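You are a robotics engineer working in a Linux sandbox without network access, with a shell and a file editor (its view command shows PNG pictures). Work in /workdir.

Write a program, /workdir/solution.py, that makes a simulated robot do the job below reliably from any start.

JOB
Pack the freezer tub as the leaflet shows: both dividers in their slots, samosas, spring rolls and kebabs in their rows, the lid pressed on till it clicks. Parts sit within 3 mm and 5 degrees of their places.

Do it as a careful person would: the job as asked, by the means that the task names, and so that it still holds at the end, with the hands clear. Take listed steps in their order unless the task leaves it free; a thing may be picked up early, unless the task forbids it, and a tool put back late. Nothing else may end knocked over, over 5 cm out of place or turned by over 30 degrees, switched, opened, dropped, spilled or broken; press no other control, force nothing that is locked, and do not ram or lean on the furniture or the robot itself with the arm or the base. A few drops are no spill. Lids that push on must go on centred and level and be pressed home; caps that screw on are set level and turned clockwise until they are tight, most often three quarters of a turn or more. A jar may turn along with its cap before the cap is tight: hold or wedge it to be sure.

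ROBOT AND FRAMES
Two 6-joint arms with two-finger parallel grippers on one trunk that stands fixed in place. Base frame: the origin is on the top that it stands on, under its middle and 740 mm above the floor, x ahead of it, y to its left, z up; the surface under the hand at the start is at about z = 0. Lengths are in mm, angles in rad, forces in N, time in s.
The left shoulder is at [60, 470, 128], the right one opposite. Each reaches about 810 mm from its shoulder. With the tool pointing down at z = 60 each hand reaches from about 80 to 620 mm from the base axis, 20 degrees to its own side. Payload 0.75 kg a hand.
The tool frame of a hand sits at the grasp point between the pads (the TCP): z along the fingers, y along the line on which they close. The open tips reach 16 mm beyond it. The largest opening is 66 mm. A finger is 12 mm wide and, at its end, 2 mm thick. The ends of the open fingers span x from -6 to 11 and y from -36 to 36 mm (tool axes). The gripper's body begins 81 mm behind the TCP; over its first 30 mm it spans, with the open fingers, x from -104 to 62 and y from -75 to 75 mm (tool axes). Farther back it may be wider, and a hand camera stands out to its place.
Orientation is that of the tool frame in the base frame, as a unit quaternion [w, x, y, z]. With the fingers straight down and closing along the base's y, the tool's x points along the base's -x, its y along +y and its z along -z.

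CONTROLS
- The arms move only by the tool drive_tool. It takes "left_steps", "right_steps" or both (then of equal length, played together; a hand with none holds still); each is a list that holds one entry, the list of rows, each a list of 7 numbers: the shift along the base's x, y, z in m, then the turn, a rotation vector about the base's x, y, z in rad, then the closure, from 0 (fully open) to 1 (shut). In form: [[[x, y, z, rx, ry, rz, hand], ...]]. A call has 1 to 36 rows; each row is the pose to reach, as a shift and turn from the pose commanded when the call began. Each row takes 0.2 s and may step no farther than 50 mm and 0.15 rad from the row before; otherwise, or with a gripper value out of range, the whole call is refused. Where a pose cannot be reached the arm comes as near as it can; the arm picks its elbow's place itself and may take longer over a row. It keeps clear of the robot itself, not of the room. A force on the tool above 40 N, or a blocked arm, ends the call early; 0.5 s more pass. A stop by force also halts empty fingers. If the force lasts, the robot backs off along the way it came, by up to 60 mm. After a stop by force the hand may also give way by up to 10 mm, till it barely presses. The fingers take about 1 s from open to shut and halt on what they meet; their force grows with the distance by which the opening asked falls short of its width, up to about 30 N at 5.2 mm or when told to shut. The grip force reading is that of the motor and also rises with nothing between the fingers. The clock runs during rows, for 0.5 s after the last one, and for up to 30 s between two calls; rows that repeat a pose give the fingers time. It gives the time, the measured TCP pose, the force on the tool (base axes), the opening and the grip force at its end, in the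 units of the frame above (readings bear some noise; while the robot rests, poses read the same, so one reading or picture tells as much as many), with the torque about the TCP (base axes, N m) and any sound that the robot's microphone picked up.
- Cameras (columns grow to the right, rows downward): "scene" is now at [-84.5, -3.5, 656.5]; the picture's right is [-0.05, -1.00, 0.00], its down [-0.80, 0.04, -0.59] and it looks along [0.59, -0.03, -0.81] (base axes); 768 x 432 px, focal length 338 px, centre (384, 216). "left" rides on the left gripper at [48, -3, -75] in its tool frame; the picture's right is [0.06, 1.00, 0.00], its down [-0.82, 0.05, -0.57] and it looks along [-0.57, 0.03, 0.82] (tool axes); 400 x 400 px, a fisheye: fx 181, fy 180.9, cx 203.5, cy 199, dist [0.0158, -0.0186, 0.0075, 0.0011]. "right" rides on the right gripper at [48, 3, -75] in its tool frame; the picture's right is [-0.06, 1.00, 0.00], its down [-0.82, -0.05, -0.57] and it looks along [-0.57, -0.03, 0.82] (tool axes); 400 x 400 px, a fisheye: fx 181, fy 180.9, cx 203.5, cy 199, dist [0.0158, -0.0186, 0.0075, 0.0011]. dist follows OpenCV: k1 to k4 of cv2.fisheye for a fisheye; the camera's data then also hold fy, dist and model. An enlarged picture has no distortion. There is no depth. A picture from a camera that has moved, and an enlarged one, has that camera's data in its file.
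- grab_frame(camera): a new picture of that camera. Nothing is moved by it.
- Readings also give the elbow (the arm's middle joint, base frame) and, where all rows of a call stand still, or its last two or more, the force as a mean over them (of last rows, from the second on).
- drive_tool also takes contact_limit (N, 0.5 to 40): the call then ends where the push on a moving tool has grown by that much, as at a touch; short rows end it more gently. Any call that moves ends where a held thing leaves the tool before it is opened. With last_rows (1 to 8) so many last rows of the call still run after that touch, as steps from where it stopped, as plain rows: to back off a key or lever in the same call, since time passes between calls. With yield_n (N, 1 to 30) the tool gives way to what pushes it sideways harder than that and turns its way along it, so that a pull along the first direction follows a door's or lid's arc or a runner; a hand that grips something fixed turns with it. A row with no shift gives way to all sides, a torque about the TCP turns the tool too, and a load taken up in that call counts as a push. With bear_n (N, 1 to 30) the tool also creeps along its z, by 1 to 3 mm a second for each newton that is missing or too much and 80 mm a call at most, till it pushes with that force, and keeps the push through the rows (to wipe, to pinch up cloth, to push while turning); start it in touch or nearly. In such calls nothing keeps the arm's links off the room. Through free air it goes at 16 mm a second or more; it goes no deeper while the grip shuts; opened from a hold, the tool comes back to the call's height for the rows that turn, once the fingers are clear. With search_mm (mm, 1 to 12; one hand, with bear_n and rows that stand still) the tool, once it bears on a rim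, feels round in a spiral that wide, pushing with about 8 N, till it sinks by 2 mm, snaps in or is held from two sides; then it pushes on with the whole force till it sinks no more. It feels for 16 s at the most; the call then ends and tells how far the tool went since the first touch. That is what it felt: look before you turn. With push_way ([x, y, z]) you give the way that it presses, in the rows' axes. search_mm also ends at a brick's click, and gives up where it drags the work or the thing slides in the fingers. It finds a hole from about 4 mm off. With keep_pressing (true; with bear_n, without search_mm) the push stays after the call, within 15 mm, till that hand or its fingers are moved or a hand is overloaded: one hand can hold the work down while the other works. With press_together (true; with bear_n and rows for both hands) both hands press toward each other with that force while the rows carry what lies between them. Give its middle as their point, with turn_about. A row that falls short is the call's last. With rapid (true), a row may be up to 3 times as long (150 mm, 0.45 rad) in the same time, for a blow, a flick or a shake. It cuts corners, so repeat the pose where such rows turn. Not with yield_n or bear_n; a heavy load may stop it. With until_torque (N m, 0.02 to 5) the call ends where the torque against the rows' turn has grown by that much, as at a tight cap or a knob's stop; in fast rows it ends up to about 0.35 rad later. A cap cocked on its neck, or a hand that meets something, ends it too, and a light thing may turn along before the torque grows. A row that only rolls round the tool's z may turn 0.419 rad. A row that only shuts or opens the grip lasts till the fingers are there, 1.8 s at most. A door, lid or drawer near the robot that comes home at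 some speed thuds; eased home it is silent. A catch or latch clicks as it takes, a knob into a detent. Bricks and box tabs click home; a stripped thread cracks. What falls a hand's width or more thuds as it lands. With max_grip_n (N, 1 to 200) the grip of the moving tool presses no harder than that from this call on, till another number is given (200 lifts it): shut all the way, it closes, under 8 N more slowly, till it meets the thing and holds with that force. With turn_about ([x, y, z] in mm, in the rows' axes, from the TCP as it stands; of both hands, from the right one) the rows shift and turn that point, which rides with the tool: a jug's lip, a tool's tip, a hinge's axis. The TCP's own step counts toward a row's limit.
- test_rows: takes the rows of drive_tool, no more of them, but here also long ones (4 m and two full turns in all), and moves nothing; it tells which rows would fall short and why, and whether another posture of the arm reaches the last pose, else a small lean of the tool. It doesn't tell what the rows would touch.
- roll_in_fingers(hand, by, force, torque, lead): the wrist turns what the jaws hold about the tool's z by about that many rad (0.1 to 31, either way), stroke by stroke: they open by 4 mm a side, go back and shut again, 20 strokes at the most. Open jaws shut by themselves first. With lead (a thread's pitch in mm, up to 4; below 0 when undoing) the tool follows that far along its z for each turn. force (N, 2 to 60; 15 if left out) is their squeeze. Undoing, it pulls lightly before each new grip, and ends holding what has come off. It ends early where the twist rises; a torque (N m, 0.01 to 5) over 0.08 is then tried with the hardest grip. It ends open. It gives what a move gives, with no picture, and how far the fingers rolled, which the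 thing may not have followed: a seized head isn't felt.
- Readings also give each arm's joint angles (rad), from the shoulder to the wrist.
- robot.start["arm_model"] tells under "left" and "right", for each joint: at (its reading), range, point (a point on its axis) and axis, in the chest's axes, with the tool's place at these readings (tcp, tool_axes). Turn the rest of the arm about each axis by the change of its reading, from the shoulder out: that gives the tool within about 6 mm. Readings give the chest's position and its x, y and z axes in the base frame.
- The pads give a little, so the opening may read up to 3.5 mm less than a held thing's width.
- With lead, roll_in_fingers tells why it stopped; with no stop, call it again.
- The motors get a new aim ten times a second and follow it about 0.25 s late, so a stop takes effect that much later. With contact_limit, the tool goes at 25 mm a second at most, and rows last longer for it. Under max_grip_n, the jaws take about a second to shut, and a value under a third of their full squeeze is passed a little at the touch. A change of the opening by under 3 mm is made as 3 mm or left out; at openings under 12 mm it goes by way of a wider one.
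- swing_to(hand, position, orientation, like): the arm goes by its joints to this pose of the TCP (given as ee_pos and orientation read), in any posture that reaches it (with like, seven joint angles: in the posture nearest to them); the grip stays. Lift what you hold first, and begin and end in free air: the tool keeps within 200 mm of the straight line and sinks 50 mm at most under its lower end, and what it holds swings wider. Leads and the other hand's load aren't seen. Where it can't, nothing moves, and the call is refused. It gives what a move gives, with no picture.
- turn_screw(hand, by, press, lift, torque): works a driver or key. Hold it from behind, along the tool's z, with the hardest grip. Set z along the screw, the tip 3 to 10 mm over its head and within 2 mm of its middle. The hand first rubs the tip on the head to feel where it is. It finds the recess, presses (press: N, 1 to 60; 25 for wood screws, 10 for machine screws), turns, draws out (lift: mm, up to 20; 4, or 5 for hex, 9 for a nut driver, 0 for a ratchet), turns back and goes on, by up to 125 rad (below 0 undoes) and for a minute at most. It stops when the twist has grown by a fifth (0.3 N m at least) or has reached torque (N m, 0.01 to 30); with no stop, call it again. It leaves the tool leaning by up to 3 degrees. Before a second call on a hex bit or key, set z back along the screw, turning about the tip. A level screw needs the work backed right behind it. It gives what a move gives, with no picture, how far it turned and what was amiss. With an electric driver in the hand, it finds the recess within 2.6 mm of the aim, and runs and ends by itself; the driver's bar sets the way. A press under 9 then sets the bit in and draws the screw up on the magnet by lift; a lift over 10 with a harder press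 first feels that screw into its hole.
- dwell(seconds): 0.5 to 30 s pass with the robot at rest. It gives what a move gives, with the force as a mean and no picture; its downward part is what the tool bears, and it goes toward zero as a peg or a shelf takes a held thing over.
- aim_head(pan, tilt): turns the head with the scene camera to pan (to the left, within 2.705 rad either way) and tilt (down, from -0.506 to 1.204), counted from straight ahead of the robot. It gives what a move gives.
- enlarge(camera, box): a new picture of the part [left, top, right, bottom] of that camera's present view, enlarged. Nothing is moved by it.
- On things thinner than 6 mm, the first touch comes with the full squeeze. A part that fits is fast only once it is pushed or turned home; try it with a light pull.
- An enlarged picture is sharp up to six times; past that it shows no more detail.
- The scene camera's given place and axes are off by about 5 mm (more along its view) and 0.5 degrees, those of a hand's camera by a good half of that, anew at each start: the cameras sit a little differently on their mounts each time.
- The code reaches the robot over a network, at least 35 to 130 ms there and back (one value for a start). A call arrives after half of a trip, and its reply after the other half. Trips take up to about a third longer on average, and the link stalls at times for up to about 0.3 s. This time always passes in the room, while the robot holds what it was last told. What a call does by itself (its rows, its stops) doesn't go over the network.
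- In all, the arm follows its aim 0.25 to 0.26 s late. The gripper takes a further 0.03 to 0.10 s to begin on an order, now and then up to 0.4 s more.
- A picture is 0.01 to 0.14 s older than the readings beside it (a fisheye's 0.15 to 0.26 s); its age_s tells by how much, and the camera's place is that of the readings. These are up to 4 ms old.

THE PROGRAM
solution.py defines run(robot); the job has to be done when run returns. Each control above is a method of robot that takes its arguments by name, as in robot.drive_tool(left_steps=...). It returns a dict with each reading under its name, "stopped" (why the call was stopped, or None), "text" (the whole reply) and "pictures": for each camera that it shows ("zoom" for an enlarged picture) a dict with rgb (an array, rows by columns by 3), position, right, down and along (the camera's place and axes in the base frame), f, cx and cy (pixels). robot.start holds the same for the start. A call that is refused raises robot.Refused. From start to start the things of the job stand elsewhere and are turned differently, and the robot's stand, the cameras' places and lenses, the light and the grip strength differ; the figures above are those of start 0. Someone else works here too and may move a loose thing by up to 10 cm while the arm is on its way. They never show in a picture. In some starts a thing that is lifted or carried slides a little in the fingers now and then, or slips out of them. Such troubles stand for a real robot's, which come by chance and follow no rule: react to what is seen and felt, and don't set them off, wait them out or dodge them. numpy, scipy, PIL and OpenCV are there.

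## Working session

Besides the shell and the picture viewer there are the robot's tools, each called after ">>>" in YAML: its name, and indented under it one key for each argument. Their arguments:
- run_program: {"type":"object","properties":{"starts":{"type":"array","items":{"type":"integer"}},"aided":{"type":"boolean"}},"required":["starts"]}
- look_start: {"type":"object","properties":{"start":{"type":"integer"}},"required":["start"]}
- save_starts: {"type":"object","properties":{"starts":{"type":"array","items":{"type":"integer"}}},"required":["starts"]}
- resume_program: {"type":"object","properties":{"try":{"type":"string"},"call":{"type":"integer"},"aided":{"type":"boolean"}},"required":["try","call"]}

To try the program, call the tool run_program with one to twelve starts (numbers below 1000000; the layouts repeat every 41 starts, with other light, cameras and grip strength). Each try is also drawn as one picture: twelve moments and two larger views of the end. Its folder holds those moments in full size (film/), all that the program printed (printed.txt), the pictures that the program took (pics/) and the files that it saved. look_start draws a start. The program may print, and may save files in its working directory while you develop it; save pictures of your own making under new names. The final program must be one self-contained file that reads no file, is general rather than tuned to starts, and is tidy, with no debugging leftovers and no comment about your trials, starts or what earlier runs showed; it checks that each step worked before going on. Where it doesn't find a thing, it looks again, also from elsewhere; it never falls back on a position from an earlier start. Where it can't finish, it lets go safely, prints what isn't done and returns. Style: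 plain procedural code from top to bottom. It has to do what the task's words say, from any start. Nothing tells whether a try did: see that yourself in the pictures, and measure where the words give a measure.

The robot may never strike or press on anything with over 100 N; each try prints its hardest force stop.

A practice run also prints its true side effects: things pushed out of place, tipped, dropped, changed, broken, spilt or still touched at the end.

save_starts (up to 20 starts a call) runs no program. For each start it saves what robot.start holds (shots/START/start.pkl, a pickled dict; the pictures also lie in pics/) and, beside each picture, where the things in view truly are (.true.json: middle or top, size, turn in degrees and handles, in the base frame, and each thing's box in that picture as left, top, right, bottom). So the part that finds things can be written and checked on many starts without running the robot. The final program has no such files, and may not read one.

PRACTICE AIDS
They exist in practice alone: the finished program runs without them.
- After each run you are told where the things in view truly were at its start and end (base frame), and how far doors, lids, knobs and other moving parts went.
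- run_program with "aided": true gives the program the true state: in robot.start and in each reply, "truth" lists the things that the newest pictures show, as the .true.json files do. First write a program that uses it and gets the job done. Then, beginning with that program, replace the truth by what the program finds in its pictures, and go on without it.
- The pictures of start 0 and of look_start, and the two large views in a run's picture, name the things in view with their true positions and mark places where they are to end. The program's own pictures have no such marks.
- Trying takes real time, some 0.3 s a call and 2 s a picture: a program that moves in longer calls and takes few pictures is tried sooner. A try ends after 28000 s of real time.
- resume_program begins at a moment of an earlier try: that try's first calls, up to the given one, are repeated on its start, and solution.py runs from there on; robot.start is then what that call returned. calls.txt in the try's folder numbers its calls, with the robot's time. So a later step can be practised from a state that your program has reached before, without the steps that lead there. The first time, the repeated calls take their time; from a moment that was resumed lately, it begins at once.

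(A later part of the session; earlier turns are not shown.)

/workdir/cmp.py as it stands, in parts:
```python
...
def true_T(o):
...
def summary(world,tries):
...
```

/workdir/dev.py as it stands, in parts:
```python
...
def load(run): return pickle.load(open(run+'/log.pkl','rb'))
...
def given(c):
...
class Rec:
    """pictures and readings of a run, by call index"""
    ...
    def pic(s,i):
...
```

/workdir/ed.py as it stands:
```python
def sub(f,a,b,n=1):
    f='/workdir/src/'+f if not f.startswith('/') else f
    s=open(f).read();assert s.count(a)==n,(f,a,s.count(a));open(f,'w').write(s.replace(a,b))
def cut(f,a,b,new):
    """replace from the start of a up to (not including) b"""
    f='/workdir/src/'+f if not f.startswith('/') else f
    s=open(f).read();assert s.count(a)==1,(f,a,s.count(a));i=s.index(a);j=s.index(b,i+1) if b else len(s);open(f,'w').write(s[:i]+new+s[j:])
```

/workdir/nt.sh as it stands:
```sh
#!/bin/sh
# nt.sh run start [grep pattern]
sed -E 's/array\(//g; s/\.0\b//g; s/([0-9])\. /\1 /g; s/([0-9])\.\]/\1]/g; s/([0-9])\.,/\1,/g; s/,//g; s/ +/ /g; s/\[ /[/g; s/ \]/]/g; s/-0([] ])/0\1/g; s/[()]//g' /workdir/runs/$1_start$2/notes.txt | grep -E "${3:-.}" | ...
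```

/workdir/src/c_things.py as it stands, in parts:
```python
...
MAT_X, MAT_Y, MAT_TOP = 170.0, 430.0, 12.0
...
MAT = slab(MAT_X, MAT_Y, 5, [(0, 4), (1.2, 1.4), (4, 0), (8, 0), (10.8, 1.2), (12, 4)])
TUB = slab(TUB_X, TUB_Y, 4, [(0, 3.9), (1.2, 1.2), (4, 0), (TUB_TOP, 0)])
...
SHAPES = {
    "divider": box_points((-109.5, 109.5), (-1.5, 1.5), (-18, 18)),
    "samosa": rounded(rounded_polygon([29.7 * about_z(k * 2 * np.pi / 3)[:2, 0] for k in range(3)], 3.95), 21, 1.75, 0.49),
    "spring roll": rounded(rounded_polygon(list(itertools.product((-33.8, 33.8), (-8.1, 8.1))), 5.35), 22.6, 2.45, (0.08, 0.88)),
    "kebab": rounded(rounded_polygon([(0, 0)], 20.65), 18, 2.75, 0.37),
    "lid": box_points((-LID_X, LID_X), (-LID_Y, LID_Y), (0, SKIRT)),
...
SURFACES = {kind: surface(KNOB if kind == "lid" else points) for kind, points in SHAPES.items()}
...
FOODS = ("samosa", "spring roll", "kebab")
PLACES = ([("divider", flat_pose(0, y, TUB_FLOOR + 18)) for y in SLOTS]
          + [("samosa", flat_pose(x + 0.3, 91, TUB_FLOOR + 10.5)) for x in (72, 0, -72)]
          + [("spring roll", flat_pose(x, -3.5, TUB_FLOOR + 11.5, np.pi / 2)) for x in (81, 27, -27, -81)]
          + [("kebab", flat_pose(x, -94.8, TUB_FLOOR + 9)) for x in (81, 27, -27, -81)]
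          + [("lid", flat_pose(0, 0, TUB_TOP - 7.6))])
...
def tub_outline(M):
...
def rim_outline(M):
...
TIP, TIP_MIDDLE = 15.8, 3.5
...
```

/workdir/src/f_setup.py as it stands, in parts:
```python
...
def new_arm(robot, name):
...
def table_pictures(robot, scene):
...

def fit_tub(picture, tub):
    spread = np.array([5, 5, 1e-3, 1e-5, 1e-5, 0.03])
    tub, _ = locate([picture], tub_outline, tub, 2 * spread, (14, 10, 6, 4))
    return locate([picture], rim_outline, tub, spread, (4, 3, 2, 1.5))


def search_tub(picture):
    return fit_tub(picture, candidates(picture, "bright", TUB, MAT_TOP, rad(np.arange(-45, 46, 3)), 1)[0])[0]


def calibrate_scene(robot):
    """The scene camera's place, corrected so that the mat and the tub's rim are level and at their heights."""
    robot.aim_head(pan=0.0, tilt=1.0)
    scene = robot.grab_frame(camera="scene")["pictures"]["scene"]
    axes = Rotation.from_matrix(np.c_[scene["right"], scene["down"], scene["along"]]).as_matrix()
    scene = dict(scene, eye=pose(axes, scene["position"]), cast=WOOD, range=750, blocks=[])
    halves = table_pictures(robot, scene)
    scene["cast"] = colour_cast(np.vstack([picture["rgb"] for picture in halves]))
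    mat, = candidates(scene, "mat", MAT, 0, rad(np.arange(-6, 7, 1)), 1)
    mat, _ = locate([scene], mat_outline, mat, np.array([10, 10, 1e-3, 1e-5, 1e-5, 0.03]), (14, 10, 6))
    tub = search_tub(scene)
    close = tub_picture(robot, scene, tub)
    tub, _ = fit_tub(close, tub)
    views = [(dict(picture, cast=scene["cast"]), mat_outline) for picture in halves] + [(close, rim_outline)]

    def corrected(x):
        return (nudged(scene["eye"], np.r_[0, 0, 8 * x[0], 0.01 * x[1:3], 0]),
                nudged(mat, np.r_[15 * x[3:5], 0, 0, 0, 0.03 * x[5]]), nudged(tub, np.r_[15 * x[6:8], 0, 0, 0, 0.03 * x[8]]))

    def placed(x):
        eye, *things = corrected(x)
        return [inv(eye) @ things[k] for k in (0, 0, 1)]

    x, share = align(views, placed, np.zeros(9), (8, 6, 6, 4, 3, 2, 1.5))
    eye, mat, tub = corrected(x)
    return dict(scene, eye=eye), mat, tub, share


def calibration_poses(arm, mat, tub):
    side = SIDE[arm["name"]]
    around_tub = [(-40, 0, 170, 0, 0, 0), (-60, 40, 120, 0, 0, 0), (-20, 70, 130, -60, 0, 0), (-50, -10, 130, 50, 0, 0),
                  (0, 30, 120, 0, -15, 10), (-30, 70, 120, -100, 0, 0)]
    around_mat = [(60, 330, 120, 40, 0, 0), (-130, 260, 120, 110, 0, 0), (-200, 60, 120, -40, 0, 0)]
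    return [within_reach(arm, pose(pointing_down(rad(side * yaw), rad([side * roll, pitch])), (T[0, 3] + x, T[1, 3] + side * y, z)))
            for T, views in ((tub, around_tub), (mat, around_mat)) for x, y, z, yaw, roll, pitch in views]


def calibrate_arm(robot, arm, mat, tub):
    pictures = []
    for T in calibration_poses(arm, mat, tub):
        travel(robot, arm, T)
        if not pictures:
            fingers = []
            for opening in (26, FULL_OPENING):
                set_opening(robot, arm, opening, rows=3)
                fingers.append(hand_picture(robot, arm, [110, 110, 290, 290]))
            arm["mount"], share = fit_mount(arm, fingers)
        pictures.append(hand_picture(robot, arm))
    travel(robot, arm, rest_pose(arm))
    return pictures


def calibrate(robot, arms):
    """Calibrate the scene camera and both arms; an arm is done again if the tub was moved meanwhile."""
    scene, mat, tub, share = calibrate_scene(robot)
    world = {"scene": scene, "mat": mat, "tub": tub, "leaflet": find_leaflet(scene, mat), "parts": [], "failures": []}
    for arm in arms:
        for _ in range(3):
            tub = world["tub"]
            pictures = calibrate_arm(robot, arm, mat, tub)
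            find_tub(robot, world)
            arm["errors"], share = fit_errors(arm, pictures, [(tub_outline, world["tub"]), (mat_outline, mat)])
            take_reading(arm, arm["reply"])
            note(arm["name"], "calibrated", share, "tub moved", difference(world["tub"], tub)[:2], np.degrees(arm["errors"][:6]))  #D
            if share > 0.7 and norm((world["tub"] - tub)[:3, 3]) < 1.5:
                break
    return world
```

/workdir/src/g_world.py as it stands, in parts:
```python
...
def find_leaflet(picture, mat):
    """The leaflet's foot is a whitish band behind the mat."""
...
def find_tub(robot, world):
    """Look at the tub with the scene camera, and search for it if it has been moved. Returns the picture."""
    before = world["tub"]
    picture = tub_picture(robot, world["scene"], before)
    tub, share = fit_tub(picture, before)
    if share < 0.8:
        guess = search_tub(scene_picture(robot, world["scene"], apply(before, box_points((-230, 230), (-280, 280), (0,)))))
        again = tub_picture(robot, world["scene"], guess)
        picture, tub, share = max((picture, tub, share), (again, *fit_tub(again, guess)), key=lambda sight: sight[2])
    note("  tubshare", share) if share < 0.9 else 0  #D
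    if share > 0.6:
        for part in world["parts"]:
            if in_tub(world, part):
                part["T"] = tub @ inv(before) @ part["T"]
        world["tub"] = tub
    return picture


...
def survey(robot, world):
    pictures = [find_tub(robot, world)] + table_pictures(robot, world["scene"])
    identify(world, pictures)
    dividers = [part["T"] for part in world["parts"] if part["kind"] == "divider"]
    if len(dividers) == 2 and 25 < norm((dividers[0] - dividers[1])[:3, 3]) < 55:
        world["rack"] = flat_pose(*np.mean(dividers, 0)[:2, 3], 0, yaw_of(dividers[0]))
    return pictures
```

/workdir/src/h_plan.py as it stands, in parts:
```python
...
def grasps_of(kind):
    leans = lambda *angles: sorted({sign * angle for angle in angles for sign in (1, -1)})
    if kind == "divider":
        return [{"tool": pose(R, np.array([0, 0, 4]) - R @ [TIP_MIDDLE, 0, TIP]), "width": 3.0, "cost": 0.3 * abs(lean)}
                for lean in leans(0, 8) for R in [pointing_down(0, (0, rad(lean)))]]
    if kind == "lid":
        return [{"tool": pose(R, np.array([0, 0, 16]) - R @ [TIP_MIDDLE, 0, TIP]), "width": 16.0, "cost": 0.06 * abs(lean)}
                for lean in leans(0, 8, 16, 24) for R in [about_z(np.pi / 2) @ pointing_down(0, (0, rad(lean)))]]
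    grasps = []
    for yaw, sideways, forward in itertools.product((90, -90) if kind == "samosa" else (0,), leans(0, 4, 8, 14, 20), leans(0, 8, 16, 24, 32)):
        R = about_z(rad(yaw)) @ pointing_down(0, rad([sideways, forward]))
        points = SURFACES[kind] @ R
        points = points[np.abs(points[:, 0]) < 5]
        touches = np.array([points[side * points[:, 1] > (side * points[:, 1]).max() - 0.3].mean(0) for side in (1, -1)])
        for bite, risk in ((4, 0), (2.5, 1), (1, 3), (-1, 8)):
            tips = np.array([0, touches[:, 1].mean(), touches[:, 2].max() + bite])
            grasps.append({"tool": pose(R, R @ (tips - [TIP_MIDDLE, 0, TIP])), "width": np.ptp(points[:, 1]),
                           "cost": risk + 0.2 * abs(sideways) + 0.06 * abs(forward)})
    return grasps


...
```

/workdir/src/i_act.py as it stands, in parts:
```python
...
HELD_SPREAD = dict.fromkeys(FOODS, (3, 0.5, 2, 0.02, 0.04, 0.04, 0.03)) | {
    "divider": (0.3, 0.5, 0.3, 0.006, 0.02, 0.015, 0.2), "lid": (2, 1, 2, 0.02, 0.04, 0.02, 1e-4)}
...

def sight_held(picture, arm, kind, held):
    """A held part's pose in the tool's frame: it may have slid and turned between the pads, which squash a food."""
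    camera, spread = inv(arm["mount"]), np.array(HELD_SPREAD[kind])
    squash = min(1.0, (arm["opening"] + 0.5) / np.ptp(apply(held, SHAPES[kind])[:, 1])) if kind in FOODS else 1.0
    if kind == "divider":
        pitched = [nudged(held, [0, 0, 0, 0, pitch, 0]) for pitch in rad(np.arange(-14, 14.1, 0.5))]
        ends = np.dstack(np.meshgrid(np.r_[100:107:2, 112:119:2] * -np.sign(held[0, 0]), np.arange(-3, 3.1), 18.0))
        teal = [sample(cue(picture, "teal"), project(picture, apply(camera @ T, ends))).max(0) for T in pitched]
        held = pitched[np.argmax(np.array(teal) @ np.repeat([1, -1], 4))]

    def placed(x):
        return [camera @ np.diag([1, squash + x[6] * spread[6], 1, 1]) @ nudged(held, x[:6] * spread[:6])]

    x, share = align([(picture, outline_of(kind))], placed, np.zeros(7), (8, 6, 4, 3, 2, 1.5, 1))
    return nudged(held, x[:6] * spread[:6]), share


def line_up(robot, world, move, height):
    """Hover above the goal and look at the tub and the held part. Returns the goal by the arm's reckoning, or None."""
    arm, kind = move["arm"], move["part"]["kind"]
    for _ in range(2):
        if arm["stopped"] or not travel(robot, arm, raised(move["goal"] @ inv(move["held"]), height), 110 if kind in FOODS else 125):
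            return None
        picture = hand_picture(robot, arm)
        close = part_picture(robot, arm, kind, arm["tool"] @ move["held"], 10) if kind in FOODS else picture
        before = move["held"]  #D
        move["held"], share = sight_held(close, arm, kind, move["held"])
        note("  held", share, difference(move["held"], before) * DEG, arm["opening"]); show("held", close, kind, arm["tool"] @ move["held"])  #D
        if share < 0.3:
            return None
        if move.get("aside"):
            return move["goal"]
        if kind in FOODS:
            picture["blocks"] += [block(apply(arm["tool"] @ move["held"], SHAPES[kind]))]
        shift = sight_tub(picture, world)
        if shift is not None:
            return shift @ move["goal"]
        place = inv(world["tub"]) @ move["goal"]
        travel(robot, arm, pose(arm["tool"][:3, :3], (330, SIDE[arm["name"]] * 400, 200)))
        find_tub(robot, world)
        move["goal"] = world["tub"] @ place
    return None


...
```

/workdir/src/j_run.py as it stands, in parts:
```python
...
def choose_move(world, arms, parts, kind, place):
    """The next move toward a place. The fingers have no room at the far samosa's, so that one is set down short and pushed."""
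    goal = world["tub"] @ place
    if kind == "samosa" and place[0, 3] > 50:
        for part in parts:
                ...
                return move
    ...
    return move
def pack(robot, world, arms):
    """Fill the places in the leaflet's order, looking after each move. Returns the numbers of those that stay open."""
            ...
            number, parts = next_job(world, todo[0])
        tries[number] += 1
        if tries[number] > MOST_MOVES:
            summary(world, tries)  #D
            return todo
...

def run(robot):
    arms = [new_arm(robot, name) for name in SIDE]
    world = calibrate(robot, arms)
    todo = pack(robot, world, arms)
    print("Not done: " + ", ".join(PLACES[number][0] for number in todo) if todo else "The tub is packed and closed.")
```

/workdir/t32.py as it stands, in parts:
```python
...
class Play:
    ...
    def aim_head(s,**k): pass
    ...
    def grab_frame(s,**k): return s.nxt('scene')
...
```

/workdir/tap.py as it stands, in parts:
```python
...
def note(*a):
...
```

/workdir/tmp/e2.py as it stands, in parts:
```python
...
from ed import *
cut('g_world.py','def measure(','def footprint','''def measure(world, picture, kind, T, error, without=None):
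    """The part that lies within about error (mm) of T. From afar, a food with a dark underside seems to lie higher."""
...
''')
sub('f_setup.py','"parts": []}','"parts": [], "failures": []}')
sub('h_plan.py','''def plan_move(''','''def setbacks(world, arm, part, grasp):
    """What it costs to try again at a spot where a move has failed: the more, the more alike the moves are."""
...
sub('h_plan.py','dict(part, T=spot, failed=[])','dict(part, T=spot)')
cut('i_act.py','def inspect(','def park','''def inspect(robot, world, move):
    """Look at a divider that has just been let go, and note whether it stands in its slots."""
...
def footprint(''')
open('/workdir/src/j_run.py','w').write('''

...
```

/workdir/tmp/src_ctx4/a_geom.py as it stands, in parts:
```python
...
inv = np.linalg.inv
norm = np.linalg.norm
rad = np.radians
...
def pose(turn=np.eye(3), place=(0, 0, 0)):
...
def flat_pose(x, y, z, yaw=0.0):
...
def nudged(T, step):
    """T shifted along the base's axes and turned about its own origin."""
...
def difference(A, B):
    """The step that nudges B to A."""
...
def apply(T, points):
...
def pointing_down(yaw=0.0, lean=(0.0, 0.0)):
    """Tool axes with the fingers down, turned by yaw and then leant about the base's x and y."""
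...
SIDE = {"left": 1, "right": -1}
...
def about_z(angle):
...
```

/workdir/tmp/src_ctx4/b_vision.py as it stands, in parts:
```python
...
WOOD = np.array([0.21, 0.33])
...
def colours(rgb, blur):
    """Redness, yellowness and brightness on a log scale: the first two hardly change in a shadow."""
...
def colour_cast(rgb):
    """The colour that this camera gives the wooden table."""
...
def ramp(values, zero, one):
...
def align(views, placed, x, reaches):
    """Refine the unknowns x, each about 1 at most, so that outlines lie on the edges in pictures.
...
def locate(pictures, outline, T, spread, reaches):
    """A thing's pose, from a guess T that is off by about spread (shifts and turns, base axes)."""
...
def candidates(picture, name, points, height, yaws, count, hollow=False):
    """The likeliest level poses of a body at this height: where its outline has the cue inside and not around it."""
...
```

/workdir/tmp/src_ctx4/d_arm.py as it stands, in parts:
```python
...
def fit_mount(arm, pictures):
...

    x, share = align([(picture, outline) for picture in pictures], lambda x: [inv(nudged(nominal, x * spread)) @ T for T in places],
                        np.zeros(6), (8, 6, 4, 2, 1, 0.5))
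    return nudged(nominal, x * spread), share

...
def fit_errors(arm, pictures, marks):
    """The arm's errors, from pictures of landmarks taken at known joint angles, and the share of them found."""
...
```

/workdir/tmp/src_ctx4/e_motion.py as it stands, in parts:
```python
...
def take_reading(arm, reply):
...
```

View /workdir/tmp/a.png

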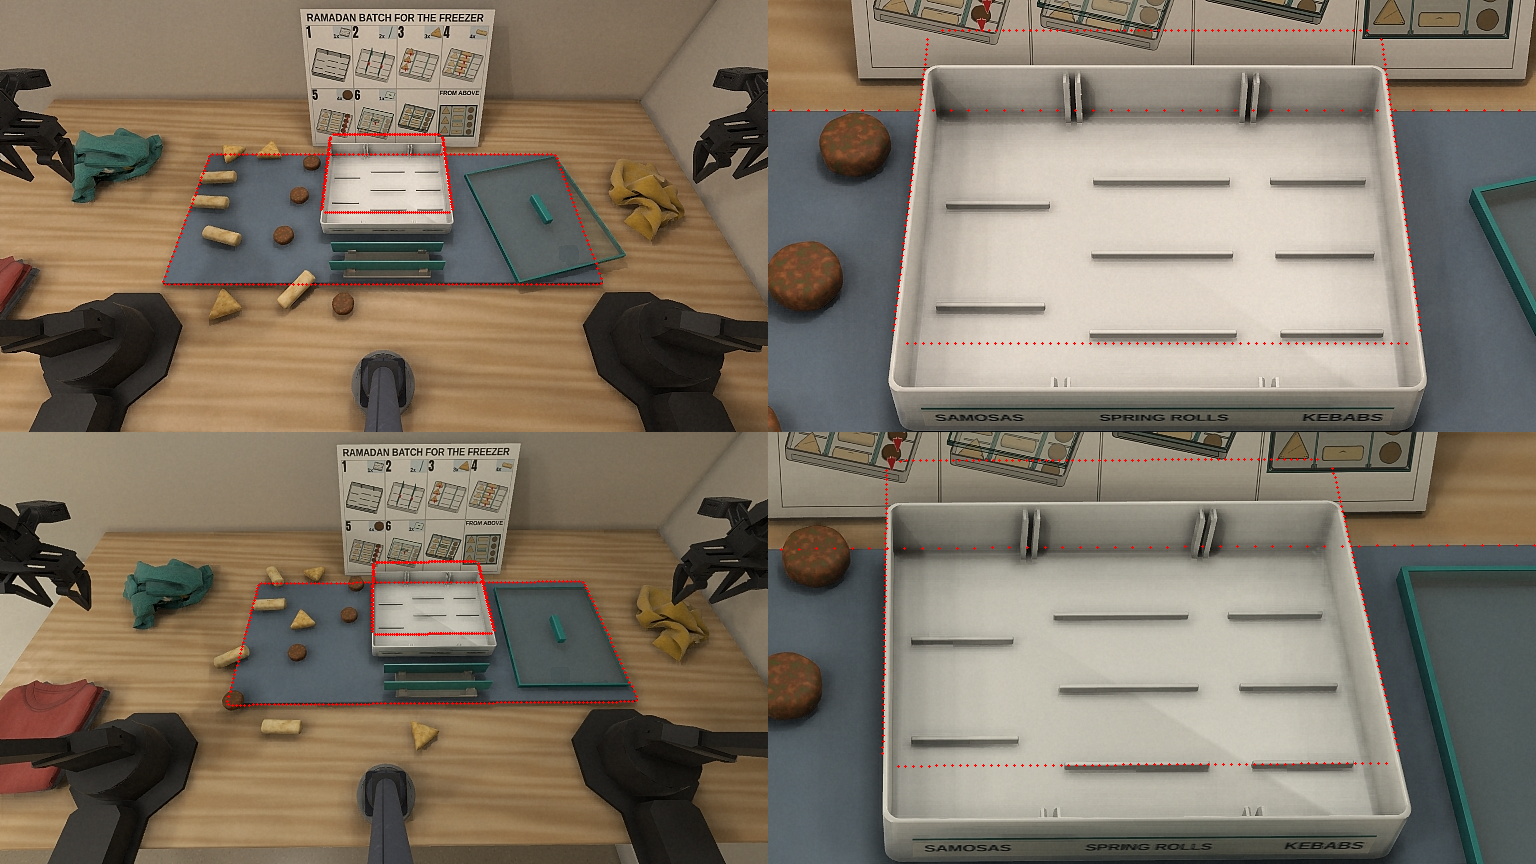

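```bash
cd /workdir && ls shots | tr '\n' ' '; ls shots/0 shots/0/pics; cat > t35.py <<'EOF'
from dev import *
import json,dev
def scenes():
    for r in sorted(glob.glob('runs/02[01]_*')):
        R=Rec(r);i=[i for i in sorted(R.files) if R.L[i][1]['camera']=='scene'][0]
        p=R.pic(i);p['eye']=given(p);yield r[5:],p,[true_T(o) for o in R.L[i][2]['truth'] if o['name']=='freezer tub'][0]
    for d in sorted(glob.glob('shots/*')):
        p=pickle.load(open(d+'/start.pkl','rb'))['pictures']['scene'];p=dict(p,eye=given(p),cast=colour_cast(p['rgb']),range=750,blocks=[])
        t=json.load(open(glob.glob(d+'/pics/*scene*.true.json')[0]));t=t if isinstance(t,list) else t.get('things',t)
        yield d,p,[true_T(o) for o in t if o['name']=='freezer tub'][0]
if __name__=='__main__':
  for name,p,T in scenes():
    red,yel,light=colours(p['rgb'],0.7);p['white']=(ramp(light-np.median(light),-0.1,0.5)).astype(np.float32)
    out=[]
    for c in ('bright','white'):
        g,=candidates(p,c,TUB,MAT_TOP,rad(np.arange(-45,46,3)),1)
        f,s=fit_tub(p,g);out+=[(difference(g,T)*[1,1,1,1,1,57])[[0,1,5]].round(),(difference(f,T))[:2].round(),round(s,2)]
    print(name,*out)
EOF
python t35.py
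```

```text
0 1 10 11 12 13 14 15 16 17 18 19 2 3 4 5 6 7 8 9 shots/0:
pics
start.pkl

shots/0/pics:
000_left.json
000_left.png
000_left.true.json
000_right.json
000_right.png
000_right.true.json
000_scene.json
000_scene.png
000_scene.true.json
020_start0 [8. 6. 0.] [19.  4.] 0.54 [23.  3.  3.] [19.  4.] 0.54
020_start10 [16. -2.  0.] [8. 7.] 1.0 [20.  0.  0.] [31.  7.] 0.49
020_start15 [  8. -10.   0.] [-0. -8.] 0.99 [13. -7.  3.] [22. -8.] 0.47
020_start2 [-2. 16.  0.] [ 8. 17.] 0.53 [13. 18.  3.] [ 8. 17.] 0.52
020_start4 [13. -2.  3.] [5. 5.] 1.0 [28.  3.  3.] [24.  5.] 0.53
020_start8 [14. -1.  1.] [31.  9.] 0.5 [26.  4.  1.] [32.  9.] 0.49
021_start1 [-2.  3.  0.] [10.  3.] 0.53 [13.  3.  0.] [11.  3.] 0.53
021_start11 [16. -2.  0.] [31.  3.] 0.48 [28. -2.  0.] [34.  3.] 0.48
021_start12 [16.  6.  0.] [8. 6.] 0.97 [28.  6.  3.] [32.  6.] 0.49
021_start13 [ 6. -2.  0.] [10.  5.] 0.56 [18.  3.  3.] [10.  5.] 0.57
021_start14 [13.  3.  0.] [31. 10.] 0.52 [26.  3.  0.] [31. 10.] 0.52
021_start16 [ 20. -10.   3.] [34. -1.] 0.42 [-32.  -7.   0.] [-29.  -0.] 0.62
021_start17 [10. -2.  0.] [4. 2.] 1.0 [23.  0.  3.] [26.  2.] 0.54
021_start3 [8. 0. 0.] [-0.  6.] 0.92 [18.  0.  0.] [28.  7.] 0.51
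021_start5 [18. 13.  0.] [19. 14.] 0.72 [30. 13.  3.] [20. 14.] 0.71
021_start6 [18.  3.  0.] [11.  2.] 0.98 [33.  3.  3.] [41.  2.] 0.5
021_start7 [13. -2.  0.] [8. 1.] 0.98 [28. -2.  0.] [38.  1.] 0.53
021_start9 [ 3. -4.  0.] [-3.  3.] 0.79 [18. -2.  3.] [18.  5.] 0.42
shots/0 [10.  6.  3.] [20.  3.] 0.53 [23.  3.  3.] [20.  3.] 0.53
shots/1 [-2.  3.  0.] [-9.  3.] 0.94 [16.  3.  3.] [14.  3.] 0.52
shots/10 [16. -2.  0.] [8. 4.] 1.0 [23.  3.  0.] [32.  4.] 0.52
shots/11 [13. -2.  0.] [7. 3.] 0.96 [23. -2.  3.] [37.  3.] 0.47
shots/12 [16.  3.  0.] [9. 4.] 0.98 [30.  3.  0.] [37.  4.] 0.46
shots/13 [6. 0. 0.] [-1.  4.] 0.98 [23.  3.  0.] [35.  3.] 0.64
shots/14 [16.  3.  0.] [10.  9.] 0.94 [30.  3.  0.] [45.  9.] 0.67
shots/15 [  8. -12.   0.] [-1. -8.] 0.98 [ 13. -10.   3.] [27. -9.] 0.5
shots/16 [16. -7.  0.] [9. 0.] 0.68 [33. -4.  0.] [36.  0.] 0.47
shots/17 [10.  0.  0.] [25.  2.] 0.54 [26.  0.  0.] [25.  2.] 0.54
shots/18 [13. -2.  0.] [ 5. -0.] 0.96 [23.  0.  3.] [32. -1.] 0.46
shots/19 [26. -2.  0.] [29.  6.] 0.58 [38.  0.  0.] [29.  6.] 0.66
shots/2 [-2. 18.  0.] [-9. 17.] 1.0 [13. 18.  3.] [ 8. 17.] 0.53
shots/3 [8. 8. 0.] [-0.  8.] 0.94 [18.  8.  0.] [28.  8.] 0.5
shots/4 [13. -4.  0.] [22.  5.] 0.54 [28.  3.  3.] [23.  5.] 0.54
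shots/5 [20. 10.  0.] [21. 11.] 0.5 [33. 10.  0.] [35. 13.] 0.4
shots/6 [16.  3.  0.] [9. 3.] 0.97 [30.  3.  3.] [38.  3.] 0.5
shots/7 [16. -7.  0.] [9. 1.] 0.95 [30. -2.  0.] [36.  1.] 0.51
shots/8 [14. -1.  1.] [34.  8.] 0.47 [24.  4.  4.] [35.  8.] 0.48
shots/9 [ 3. -4.  0.] [13.  5.] 0.39 [16. -2.  0.] [14.  5.] 0.36
```

```bash
cd /workdir && cat > tmp/e3.py <<'EOF'
import sys;sys.path.insert(0,'/workdir')
from ed import *
cut('f_setup.py','def fit_tub(','def calibrate_scene','''def fit_tub(picture, tub):
    return locate([picture], rim_outline, tub, np.array([5, 5, 1e-3, 1e-5, 1e-5, 0.03]), (5, 4, 3, 2, 1.5))


def search_tub(picture):
    """The tub anywhere in a picture. Its ribs and the leaflet look like its rim, so many fits are compared."""
    guess, = candidates(picture, "bright", TUB, MAT_TOP, rad(np.arange(-45, 46, 3)), 1)
    guess, _ = locate([picture], tub_outline, guess, np.array([10, 10, 1e-3, 1e-5, 1e-5, 0.06]), (14, 10, 6, 4))
    return max((fit_tub(picture, guess @ flat_pose(x, 0, 0)) for x in range(-56, 33, 4)), key=lambda fit: fit[1])[0]


''')
EOF
python tmp/e3.py; cat > t36.py <<'EOF'
from t35 import *
out=[]
for name,p,T in scenes():
    f=search_tub(p);f,s=fit_tub(p,f);out.append('%s %s %.2f'%(name[-9:],(difference(f,T)*[1,1,1,1,1,57])[[0,1,5]].round(),s))
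print(' | '.join(out))
EOF
time python t36.py
```

```text
20_start0 [-2.  4.  1.] 0.99 | 0_start10 [8. 7. 0.] 1.00 | 0_start15 [-0. -8. -0.] 0.99 | 20_start2 [-10.  17.   1.] 1.00 | 20_start4 [5. 5. 0.] 1.00 | 20_start8 [7. 9. 1.] 0.95 | 21_start1 [-9.  3.  0.] 1.00 | 1_start11 [8. 3. 1.] 0.96 | 1_start12 [8. 6. 0.] 0.98 | 1_start13 [-2.  5. -0.] 0.93 | 1_start14 [ 6. 10.  0.] 1.00 | 1_start16 [11. -3.  1.] 0.80 | 1_start17 [4. 2. 0.] 1.00 | 21_start3 [-0.  6.  0.] 0.93 | 21_start5 [ 9. 14.  1.] 0.73 | 21_start6 [11.  2.  1.] 0.98 | 21_start7 [ 8.  1. -1.] 0.98 | 21_start9 [-49.   3.  -0.] 0.86 | shots/0 [-2.  3.  1.] 0.97 | shots/1 [-9.  3.  0.] 0.94 | shots/10 [8. 4. 0.] 1.00 | shots/11 [7. 3. 0.] 0.96 | shots/12 [ 9.  4. -0.] 0.98 | shots/13 [-1.  4. -0.] 0.98 | shots/14 [10.  9.  0.] 0.95 | shots/15 [-1. -8. -0.] 0.98 | shots/16 [9. 0. 0.] 0.69 | shots/17 [3. 2. 0.] 0.93 | shots/18 [ 5. -0. -1.] 0.97 | shots/19 [-6.  6.  0.] 0.66 | shots/2 [-9. 17.  1.] 1.00 | shots/3 [-0.  8.  1.] 0.94 | shots/4 [5. 5. 0.] 0.96 | shots/5 [13. 12. -1.] 0.70 | shots/6 [9. 3. 1.] 0.97 | shots/7 [ 8.  1. -1.] 0.96 | shots/8 [7. 9. 1.] 0.93 | shots/9 [-4.  4.  0.] 0.84
real	0m19.475s
user	0m19.073s
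sys	0m0.556s
```

```bash
cd /workdir && cat > tmp/e3.py <<'EOF'
import sys;sys.path.insert(0,'/workdir')
from ed import *
cut('f_setup.py','def fit_tub(','def calibrate_scene','''def fit_tub(picture, tub, outline=rim_outline):
    return locate([picture], outline, tub, np.array([5, 5, 1e-3, 1e-5, 1e-5, 0.03]), (5, 4, 3, 2, 1.5))


def search_tub(picture):
    """The tub anywhere in a picture. Its ribs and the leaflet look like its rim, so many fits are compared."""
    guess, = candidates(picture, "bright", TUB, MAT_TOP, rad(np.arange(-45, 46, 3)), 1)
    guess, _ = locate([picture], tub_outline, guess, np.array([10, 10, 1e-3, 1e-5, 1e-5, 0.06]), (14, 10, 6, 4))
    fits = [fit_tub(picture, guess @ flat_pose(x, 0, 0), lambda M: rim_outline(M) + tub_outline(M)) for x in range(-56, 33, 4)]
    return max(fits, key=lambda fit: fit[1])[0]


''')
EOF
python tmp/e3.py; cat > t36.py <<'EOF'
from t35 import *
out=[]
for name,p,T in scenes():
    f=search_tub(p);both=lambda M: rim_outline(M) + tub_outline(M)
    s=fit_tub(p,f,both)[1];r=[fit_tub(p,f@flat_pose(x,0,0),both) for x in range(-56,50,4)];s2=max(b for a,b in r if norm((a-f)[:3,3])>4)
    out.append('%s %.0f %.2f %.2f'%(name[-7:],difference(f,T)[0],s,s2))
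print(' | '.join(out))
out=[]
for r in sorted(glob.glob('runs/02[01]_*')):
    R=Rec(r);i=[i for i in sorted(R.files) if R.L[i][1]['camera']=='scene'][2]
    p=R.pic(i);T=[true_T(o) for o in R.L[i][2]['truth'] if o['name']=='freezer tub'][0];f=search_tub(p)
    s=fit_tub(p,f,both)[1];q=[fit_tub(p,f@flat_pose(x,0,0),both) for x in range(-56,50,4)];s2=max(b for a,b in q if norm((a-f)[:3,3])>4)
    out.append('%s %.0f %.2f %.2f'%(r[-7:],difference(f,T)[0],s,s2))
print(' | '.join(out))
EOF
time python t36.py
```

```text
_start0 -1 0.99 0.73 | start10 8 0.99 0.74 | start15 -0 0.98 0.75 | _start2 -10 0.99 0.75 | _start4 6 1.00 0.75 | _start8 7 0.94 0.77 | _start1 -9 1.00 0.74 | start11 8 0.96 0.75 | start12 9 0.98 0.75 | start13 -2 0.91 0.75 | start14 6 1.00 0.74 | start16 12 0.87 0.65 | start17 4 1.00 0.73 | _start3 0 0.92 0.72 | _start5 20 0.78 0.73 | _start6 12 0.97 0.75 | _start7 8 0.96 0.74 | _start9 -3 0.76 0.66 | shots/0 -1 0.97 0.74 | shots/1 -9 0.94 0.76 | hots/10 9 1.00 0.75 | hots/11 7 0.96 0.76 | hots/12 10 0.99 0.74 | hots/13 -1 0.97 0.75 | hots/14 11 0.96 0.75 | hots/15 -0 0.98 0.75 | hots/16 10 0.77 0.69 | hots/17 3 0.93 0.76 | hots/18 5 0.96 0.74 | hots/19 18 0.63 0.64 | shots/2 -9 1.00 0.75 | shots/3 1 0.93 0.70 | shots/4 6 0.95 0.75 | shots/5 13 0.73 0.66 | shots/6 10 0.95 0.75 | shots/7 9 0.96 0.73 | shots/8 7 0.93 0.75 | shots/9 0 0.72 0.74
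_start0 -1 0.58 0.45 | start10 6 1.00 0.73 | start15 6 0.65 0.53 | _start2 -8 0.84 0.67 | _start4 2 0.65 0.43 | _start8 5 1.00 0.71 | _start1 -8 0.69 0.54 | start11 10 1.00 0.75 | start12 7 0.66 0.50 | start13 3 1.00 0.72 | start14 2 1.00 0.72 | start16 2 0.62 0.44 | start17 6 0.65 0.48 | _start3 -2 0.60 0.45 | _start5 0 0.61 0.46 | _start6 13 1.00 0.74 | _start7 5 0.66 0.51 | _start9 -5 0.70 0.54
real	0m49.717s
user	0m49.062s
sys	0m0.726s
```

```bash
cd /workdir && cat > tmp/e4.py <<'EOF'
import sys;sys.path.insert(0,'/workdir')
from ed import *
cut('f_setup.py','def calibrate_scene(','def calibration_poses','''def level_scene(scene, things, views):
    """Correct the scene camera's height and tilt by level things of known size; a view ends with its thing's number."""
    def corrected(x):
        return (nudged(scene["eye"], np.r_[0, 0, 8 * x[0], 0.01 * x[1:3], 0]),
                [nudged(T, np.r_[15 * step[:2], 0, 0, 0, 0.03 * step[2]]) for T, step in zip(things, x[3:].reshape(-1, 3))])

    def placed(x):
        eye, poses = corrected(x)
        return [inv(eye) @ poses[number] for _, _, number in views]

    x, _ = align([view[:2] for view in views], placed, np.zeros(3 + 3 * len(things)), (8, 6, 6, 4, 3, 2, 1.5))
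    scene["eye"], poses = corrected(x)
    return poses


def look_at_table(robot, pan, tilt):
    """Aim and calibrate the scene camera. Returns the world without its parts, or None if the tub is not seen."""
    robot.aim_head(pan=pan, tilt=tilt)
    scene = robot.grab_frame(camera="scene")["pictures"]["scene"]
    axes = Rotation.from_matrix(np.c_[scene["right"], scene["down"], scene["along"]]).as_matrix()
    scene = dict(scene, eye=pose(axes, scene["position"]), cast=WOOD, range=750, blocks=[])
    halves = table_pictures(robot, scene)
    scene["cast"] = colour_cast(np.vstack([picture["rgb"] for picture in halves]))
    mat, = candidates(scene, "mat", MAT, 0, rad(np.arange(-6, 7, 1)), 1)
    mat, _ = locate([scene], mat_outline, mat, np.array([10, 10, 1e-3, 1e-5, 1e-5, 0.03]), (14, 10, 6))
    views = [(dict(picture, cast=scene["cast"]), mat_outline, 0) for picture in halves]
    mat, = level_scene(scene, [mat], views)
    world = {"scene": scene, "tub": search_tub(scene), "parts": [], "failures": []}
    picture, share = find_tub(robot, world)
    world["mat"], world["tub"] = level_scene(scene, [mat, world["tub"]], views + [(picture, rim_outline, 1)])
    world["leaflet"] = find_leaflet(scene, world["mat"])
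    return world if share > 0.8 else None


''')
cut('f_setup.py','def calibrate(robot',None,'''def calibrate(robot, world, arm):
    """Find an arm's errors; it is done again if the tub was moved meanwhile. Says whether it worked."""
    for _ in range(3):
        tub = world["tub"]
        pictures = calibration_pictures(robot, arm, world["mat"], tub)
        find_tub(robot, world)
        arm["errors"], share = fit_errors(arm, pictures, [(tub_outline, world["tub"]), (mat_outline, world["mat"])])
        take_reading(arm, arm["reply"])
        note(arm["name"], "calibrated", share, "tub moved", difference(world["tub"], tub)[:2], np.degrees(arm["errors"][:6]))  #D
        if share > 0.7 and norm((world["tub"] - tub)[:3, 3]) < 1.5:
            break
    return share > 0.6
''')
sub('f_setup.py','def calibrate_arm(','def calibration_pictures(')
sub('f_setup.py','arm["mount"], share = fit_mount','arm["mount"] = fit_mount')
sub('d_arm.py','''    x, share = align([(picture, outline) for picture in pictures], lambda x: [inv(nudged(nominal, x * spread)) @ T for T in places],
                        np.zeros(6), (8, 6, 4, 2, 1, 0.5))
    return nudged(nominal, x * spread), share''','''    x, _ = align([(picture, outline) for picture in pictures], lambda x: [inv(nudged(nominal, x * spread)) @ T for T in places],
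                 np.zeros(6), (8, 6, 4, 2, 1, 0.5))
    return nudged(nominal, x * spread)''')
sub('g_world.py','''        world["tub"] = tub
    return picture
''','''        world["tub"] = tub
    return picture, share
''')
sub('g_world.py','Returns the picture."""','Returns the picture and the share seen."""')
sub('g_world.py','pictures = [find_tub(robot, world)] +','pictures = [find_tub(robot, world)[0]] +')
cut('j_run.py','def run(robot)',None,'''def run(robot):
    arms = [new_arm(robot, name) for name in SIDE]
    world = look_at_table(robot, 0.0, 1.0) or look_at_table(robot, -0.15, 0.9) or look_at_table(robot, 0.15, 1.05)
    if not world or not all(calibrate(robot, world, arm) for arm in arms):
        print("Nothing is done: the tub could not be made out.")
        return
    todo = pack(robot, world, arms)
    print("Not done: " + ", ".join(PLACES[number][0] for number in todo) if todo else "The tub is packed and closed.")
''')
# slanted grasps
sub('h_plan.py','''    for yaw, sideways, forward in itertools.product((90, -90) if kind == "samosa" else (0,), leans(0, 4, 8, 14, 20), leans(0, 8, 16, 24, 32)):
        R = about_z(rad(yaw)) @ pointing_down(0, rad([sideways, forward]))
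        points = SURFACES[kind] @ R
''','''    holds = [(90, 0, 30), (-90, 0, 30), (0, 8, 0), (180, 8, 0)] if kind == "samosa" else [(0, 0, 0)]
    for (yaw, ahead, cost), sideways, forward in itertools.product(holds, leans(0, 4, 8, 14, 20), leans(0, 8, 16, 24, 32)):
        R = about_z(rad(yaw)) @ pointing_down(0, rad([sideways, forward]))
        points = (SURFACES[kind] - [ahead, 0, 0]) @ R
''')
sub('h_plan.py','''pose(R, R @ (tips - [TIP_MIDDLE, 0, TIP])), "width": np.ptp(points[:, 1]),
                           "cost": risk +''','''pose(R, R @ (tips - [TIP_MIDDLE, 0, TIP]) + [ahead, 0, 0]), "width": np.ptp(points[:, 1]),
                           "cost": cost + risk +''')
sub('i_act.py','def sight_held(picture, arm, kind, held):','def sight_held(picture, move):')
sub('i_act.py','''    camera, spread = inv(arm["mount"]), np.array(HELD_SPREAD[kind])
    squash = min(1.0, (arm["opening"] + 0.5) / np.ptp(apply(held, SHAPES[kind])[:, 1])) if kind in FOODS else 1.0
''','''    arm, kind, held = move["arm"], move["part"]["kind"], move["held"]
    camera, spread = inv(arm["mount"]), np.array(HELD_SPREAD[kind])
    squash = min(1.0, (arm["opening"] + 0.5) / move["grasp"]["width"]) if kind in FOODS else 1.0
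''')
sub('i_act.py','sight_held(close, arm, kind, move["held"])','sight_held(close, move)')
sub('j_run.py','if kind == "samosa" and place[0, 3] > 50:','if kind == "samosa" and place[0, 3] > 500:')
sub('j_run.py','        tries[number] += 1\n','        tries[number] += 1\n        if number > 4: return summary(world, tries)  #X\n')
EOF
python tmp/e4.py && ./build.sh cmp.py tap.py && echo ok
```

```text
ok
```

>>> run_program:
  starts: [1,16,11]
  aided: true

```text
start 1: the program ran to its end; ended at 623 s after 346 calls; force stops 0; side effects: batch samosa0 broken; picture: runs/022_start1/film.png
truly, at the start (base frame, mm): freezer tub middle [402.0, -8.0, 33.0], turned -90.0 degrees; teal divider middle [245.0, -8.0, 38.0], turned -90.0 degrees; teal divider middle [205.0, -8.0, 38.0], turned -90.0 degrees; samosa middle [136.0, 288.0, 11.0], turned 169.0 degrees; samosa middle [517.0, 362.0, 23.0], turned -157.0 degrees; samosa middle [513.0, 268.0, 23.0], turned 149.0 degrees; spring roll middle [435.0, 380.0, 24.0], turned -87.0 degrees; spring roll middle [365.0, 380.0, 24.0], turned -94.0 degrees; spring roll middle [279.0, 332.0, 24.0], turned -106.0 degrees; spring roll middle [165.0, 164.0, 20.0], turned 136.0 degrees; kebab middle [482.0, 170.0, 21.0], turned 137.0 degrees; kebab middle [385.0, 187.0, 21.0], turned -20.0 degrees; kebab middle [140.0, 75.0, 9.0], turned 149.0 degrees; kebab middle [282.0, 206.0, 21.0], turned -99.0 degrees; clear lid middle [340.0, -339.0, 27.0], turned 14.0 degrees; yellow napkin middle [386.0, -594.0, 18.0], its own corners [[355.0, -617.0, 1.0], [272.0, -558.0, 13.0], [461.0, -622.0, 18.0], [483.0, -660.0, 1.0]], 20% lying open
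truly, at the end (base frame, mm): freezer tub middle [402.0, -8.0, 33.0], turned -90.0 degrees; teal divider middle [402.0, -64.0, 34.0], turned 180.0 degrees; teal divider middle [401.0, 40.0, 34.0], turned 0.0 degrees; samosa middle [148.0, 311.0, 9.0], turned 174.0 degrees; samosa middle [556.0, 265.0, 10.0], turned -28.0 degrees; samosa middle [528.0, 272.0, 26.0], turned 90.0 degrees; spring roll middle [435.0, 380.0, 24.0], turned -87.0 degrees; spring roll middle [365.0, 380.0, 24.0], turned -94.0 degrees; spring roll middle [279.0, 332.0, 24.0], turned -106.0 degrees; spring roll middle [165.0, 164.0, 19.0], turned 136.0 degrees; kebab middle [482.0, 170.0, 21.0], turned 137.0 degrees; kebab middle [385.0, 187.0, 21.0], turned -20.0 degrees; kebab middle [140.0, 75.0, 9.0], turned 149.0 degrees; kebab middle [282.0, 206.0, 21.0], turned -99.0 degrees; clear lid middle [340.0, -339.0, 27.0], turned 14.0 degrees; yellow napkin middle [386.0, -594.0, 18.0], its own corners [[355.0, -617.0, 1.0], [272.0, -558.0, 13.0], [461.0, -622.0, 18.0], [483.0, -660.0, 1.0]], 20% lying open
tries 11d00000000000 worst (np.float64(363.2), 5) (np.float64(76.0), 13)
Not done: samosa, samosa, samosa, spring roll, spring roll, spring roll, spring roll, kebab, kebab, kebab, kebab, lid
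calls 347 pics 95 cpu 37

start 16: the program ran to its end; ended at 665 s after 357 calls; force stops 0; side effects: none; picture: runs/022_start16/film.png
truly, at the start (base frame, mm): freezer tub middle [402.0, -108.0, 33.0], turned -90.0 degrees; teal divider middle [245.0, -108.0, 38.0], turned -90.0 degrees; teal divider middle [205.0, -108.0, 38.0], turned -90.0 degrees; samosa middle [106.0, -70.0, 11.0], turned 68.0 degrees; samosa middle [383.0, 186.0, 23.0], turned 163.0 degrees; samosa middle [543.0, 181.0, 14.0], turned 105.0 degrees; spring roll middle [435.0, 280.0, 24.0], turned -87.0 degrees; spring roll middle [535.0, 286.0, 20.0], turned 30.0 degrees; spring roll middle [287.0, 339.0, 21.0], turned -73.0 degrees; spring roll middle [130.0, 205.0, 12.0], turned -92.0 degrees; kebab middle [503.0, 71.0, 21.0], turned -93.0 degrees; kebab middle [403.0, 84.0, 21.0], turned -64.0 degrees; kebab middle [183.0, 311.0, 21.0], turned -53.0 degrees; kebab middle [297.0, 195.0, 21.0], turned 95.0 degrees; clear lid middle [350.0, -400.0, 27.0], turned 0.0 degrees; yellow napkin middle [386.0, -694.0, 18.0], its own corners [[355.0, -717.0, 1.0], [272.0, -658.0, 13.0], [461.0, -722.0, 18.0], [483.0, -760.0, 1.0]], 20% lying open
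truly, at the end (base frame, mm): freezer tub middle [400.0, -114.0, 33.0], turned -89.0 degrees; teal divider middle [401.0, -170.0, 34.0], turned -178.0 degrees; teal divider middle [399.0, -65.0, 34.0], turned -179.0 degrees; samosa middle [55.0, -177.0, 11.0], turned 87.0 degrees; samosa middle [366.0, 194.0, 23.0], turned 164.0 degrees; samosa middle [539.0, 195.0, 15.0], turned 119.0 degrees; spring roll middle [435.0, 280.0, 24.0], turned -87.0 degrees; spring roll middle [535.0, 286.0, 20.0], turned 30.0 degrees; spring roll middle [287.0, 340.0, 21.0], turned -73.0 degrees; spring roll middle [130.0, 205.0, 12.0], turned -92.0 degrees; kebab middle [503.0, 71.0, 21.0], turned -93.0 degrees; kebab middle [403.0, 84.0, 21.0], turned -64.0 degrees; kebab middle [183.0, 311.0, 21.0], turned -52.0 degrees; kebab middle [297.0, 195.0, 21.0], turned 95.0 degrees; clear lid middle [350.0, -400.0, 27.0], turned 0.0 degrees; yellow napkin middle [386.0, -694.0, 18.0], its own corners [[355.0, -717.0, 1.0], [272.0, -658.0, 13.0], [461.0, -722.0, 18.0], [483.0, -760.0, 1.0]], 20% lying open
tries 21d00000000000 worst (np.float64(402.8), 7) (np.float64(89.0), 13)
Not done: samosa, samosa, samosa, spring roll, spring roll, spring roll, spring roll, kebab, kebab, kebab, kebab, lid
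calls 358 pics 102 cpu 45

start 11: the program ran to its end; ended at 535 s after 302 calls; force stops 0; side effects: none; picture: runs/022_start11/film.png
truly, at the start (base frame, mm): freezer tub middle [402.0, -108.0, 33.0], turned -90.0 degrees; teal divider middle [245.0, -108.0, 38.0], turned -90.0 degrees; teal divider middle [205.0, -108.0, 38.0], turned -90.0 degrees; samosa middle [157.0, 329.0, 14.0], turned -98.0 degrees; samosa middle [539.0, 208.0, 13.0], turned -35.0 degrees; samosa middle [375.0, 186.0, 23.0], turned 146.0 degrees; spring roll middle [480.0, 298.0, 24.0], turned -97.0 degrees; spring roll middle [363.0, 300.0, 24.0], turned 128.0 degrees; spring roll middle [245.0, 302.0, 24.0], turned 63.0 degrees; spring roll middle [183.0, 81.0, 24.0], turned 116.0 degrees; kebab middle [465.0, 87.0, 21.0], turned -90.0 degrees; kebab middle [355.0, 88.0, 21.0], turned -44.0 degrees; kebab middle [131.0, -16.0, 9.0], turned -121.0 degrees; kebab middle [256.0, 158.0, 21.0], turned 112.0 degrees; clear lid middle [310.0, -416.0, 27.0], turned 92.0 degrees; teal t-shirt middle [495.0, 556.0, 28.0], its own corners (two of the hem, then the upper outer ends) [[558.0, 538.0, 2.0], [529.0, 625.0, 2.0], [499.0, 652.0, 1.0], [539.0, 474.0, 1.0]], the middle of its top edge [395.0, 577.0, 2.0], 20% lying open
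truly, at the end (base frame, mm): freezer tub middle [402.0, -108.0, 33.0], turned -90.0 degrees; teal divider middle [402.0, -164.0, 34.0], turned 180.0 degrees; teal divider middle [402.0, -59.0, 34.0], turned 180.0 degrees; samosa middle [157.0, 329.0, 14.0], turned -98.0 degrees; samosa middle [539.0, 208.0, 13.0], turned -34.0 degrees; samosa middle [413.0, 162.0, 23.0], turned 152.0 degrees; spring roll middle [480.0, 298.0, 24.0], turned -97.0 degrees; spring roll middle [363.0, 300.0, 24.0], turned 128.0 degrees; spring roll middle [245.0, 302.0, 24.0], turned 63.0 degrees; spring roll middle [183.0, 81.0, 24.0], turned 116.0 degrees; kebab middle [465.0, 87.0, 21.0], turned -90.0 degrees; kebab middle [355.0, 88.0, 21.0], turned -44.0 degrees; kebab middle [131.0, -16.0, 9.0], turned -121.0 degrees; kebab middle [256.0, 158.0, 21.0], turned 113.0 degrees; clear lid middle [310.0, -416.0, 27.0], turned 92.0 degrees; yellow napkin middle [386.0, -694.0, 18.0], its own corners [[355.0, -717.0, 1.0], [272.0, -658.0, 13.0], [461.0, -722.0, 18.0], [483.0, -760.0, 1.0]], 20% lying open
tries 11d00000000000 worst (np.float64(356.4), 5) (np.float64(26.0), 8)
Not done: samosa, samosa, samosa, spring roll, spring roll, spring roll, spring roll, kebab, kebab, kebab, kebab, lid
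calls 303 pics 95 cpu 44
```

```bash
cd /workdir && ./nt.sh 022 1 'MOVE|gripped|STOP|held|SOUND|calib' 120 | head -50; ./nt.sh 022 16 'calib|MOVE 0|MOVE 1|tubsh' 120
```

```text
 41 left calibrated 0.76 tub moved [0.2 0] [-0.5 0.9 -1.1 2.6 2.7 -0.1]
 71 right calibrated 0.83 tub moved [0 0] [1.4 0.1 -0.1 -3.3 -0.5 -2]
 74 MOVE 0 divider left from [198.5 -7.4 38] cost 0 drop 0 lean 0
 85 gripped 2 of 3 25.2
 89 held 1 [0 -0.1 0 -0.1 0.1 0] 2
 110 MOVE 1 divider right from [239.2 -7.4 38] cost 0 drop 0 lean 0
 119 gripped 2 of 3 24.9
 123 held 0.97 [0 -1.3 0 0.4 -0.1 -0.2] 2
 144 MOVE 2 samosa left from [512.5 277.3 22.8] cost 0.19 drop 1 lean 0
 151 gripped 25 of 39.06 2.8
 159 MOVE 2 samosa left from [509.6 371.6 22.9] cost 0.2 drop 1 lean 0
 166 gripped 34 of 39.06 3.6
 167 STOPPED stopped in row 3 left hand: the held thing left the tool; the commanded pose is now the measured one
 173 MOVE 2 samosa left from [557.9 370.4 10.7] cost 0.19 drop 1 lean 0
 180 gripped 0 of 39.06 20.1
 188 MOVE 2 samosa left from [571.1 339.2 10.6] cost 0.19 drop 1 lean 0
 197 gripped 0 of 39.06 2
 205 MOVE 2 samosa left from [582.4 309.7 10.6] cost 0.19 drop 1 lean 0
 214 gripped 0 of 39.06 0.1
 223 MOVE 2 samosa left from [130.8 297.1 10.3] cost 0.61 drop 1 lean 0
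 231 gripped 0 of 39.06 9.3
 240 MOVE 2 samosa left from [597.2 279 10.7] cost 0.65 drop 1 lean 8
 250 gripped 0 of 39.06 16.4
 259 MOVE 2 samosa left from [567.9 275.3 10.5] cost 0.62 drop 1 lean 0
 266 gripped 24 of 39.06 2.9
 275 MOVE 2 samosa left from [135.9 329.3 10.4] cost 1.57 drop 1 lean 16
 285 gripped 34.8 of 39.35 1.8
 286 STOPPED stopped in row 3 left hand: the held thing left the tool; the commanded pose is now the measured one
 293 MOVE 2 samosa left from [558.1 274.3 10.5] cost 1.65 drop 1 lean 8
 301 gripped 32.8 of 39.06 3.1
 302 STOPPED stopped in row 4 left hand: the held thing left the tool; the commanded pose is now the measured one
 308 MOVE 2 samosa left from [558.5 274.9 10.5] cost 2.7 drop 1 lean 0
 317 gripped 39.5 of 39.06 2
 318 STOPPED stopped in row 4 left hand: the held thing left the tool; the commanded pose is now the measured one
 326 MOVE 2 samosa left from [140.6 325.6 10.4] cost 3.57 drop 1 lean 16
 333 gripped 36.2 of 39.35 3.3
 334 STOPPED stopped in row 3 left hand: the held thing left the tool; the commanded pose is now the measured one
 41 left calibrated 0.81 tub moved [0 0] [-1.1 1.1 -0.5 4.2 -0.6 1]
 72 right calibrated 0.85 tub moved [0 0] [1 -0.5 0.5 -1.4 -0.4 0]
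 75 MOVE 0 divider right from [208.5 -110 38] cost 0 drop 0 lean 0
 104 MOVE 0 divider right from [405.8 -57.3 34] cost 0 drop 0 lean 0
 131 MOVE 1 divider right from [249.7 -109.8 38] cost 0.01 drop 0 lean 0
```

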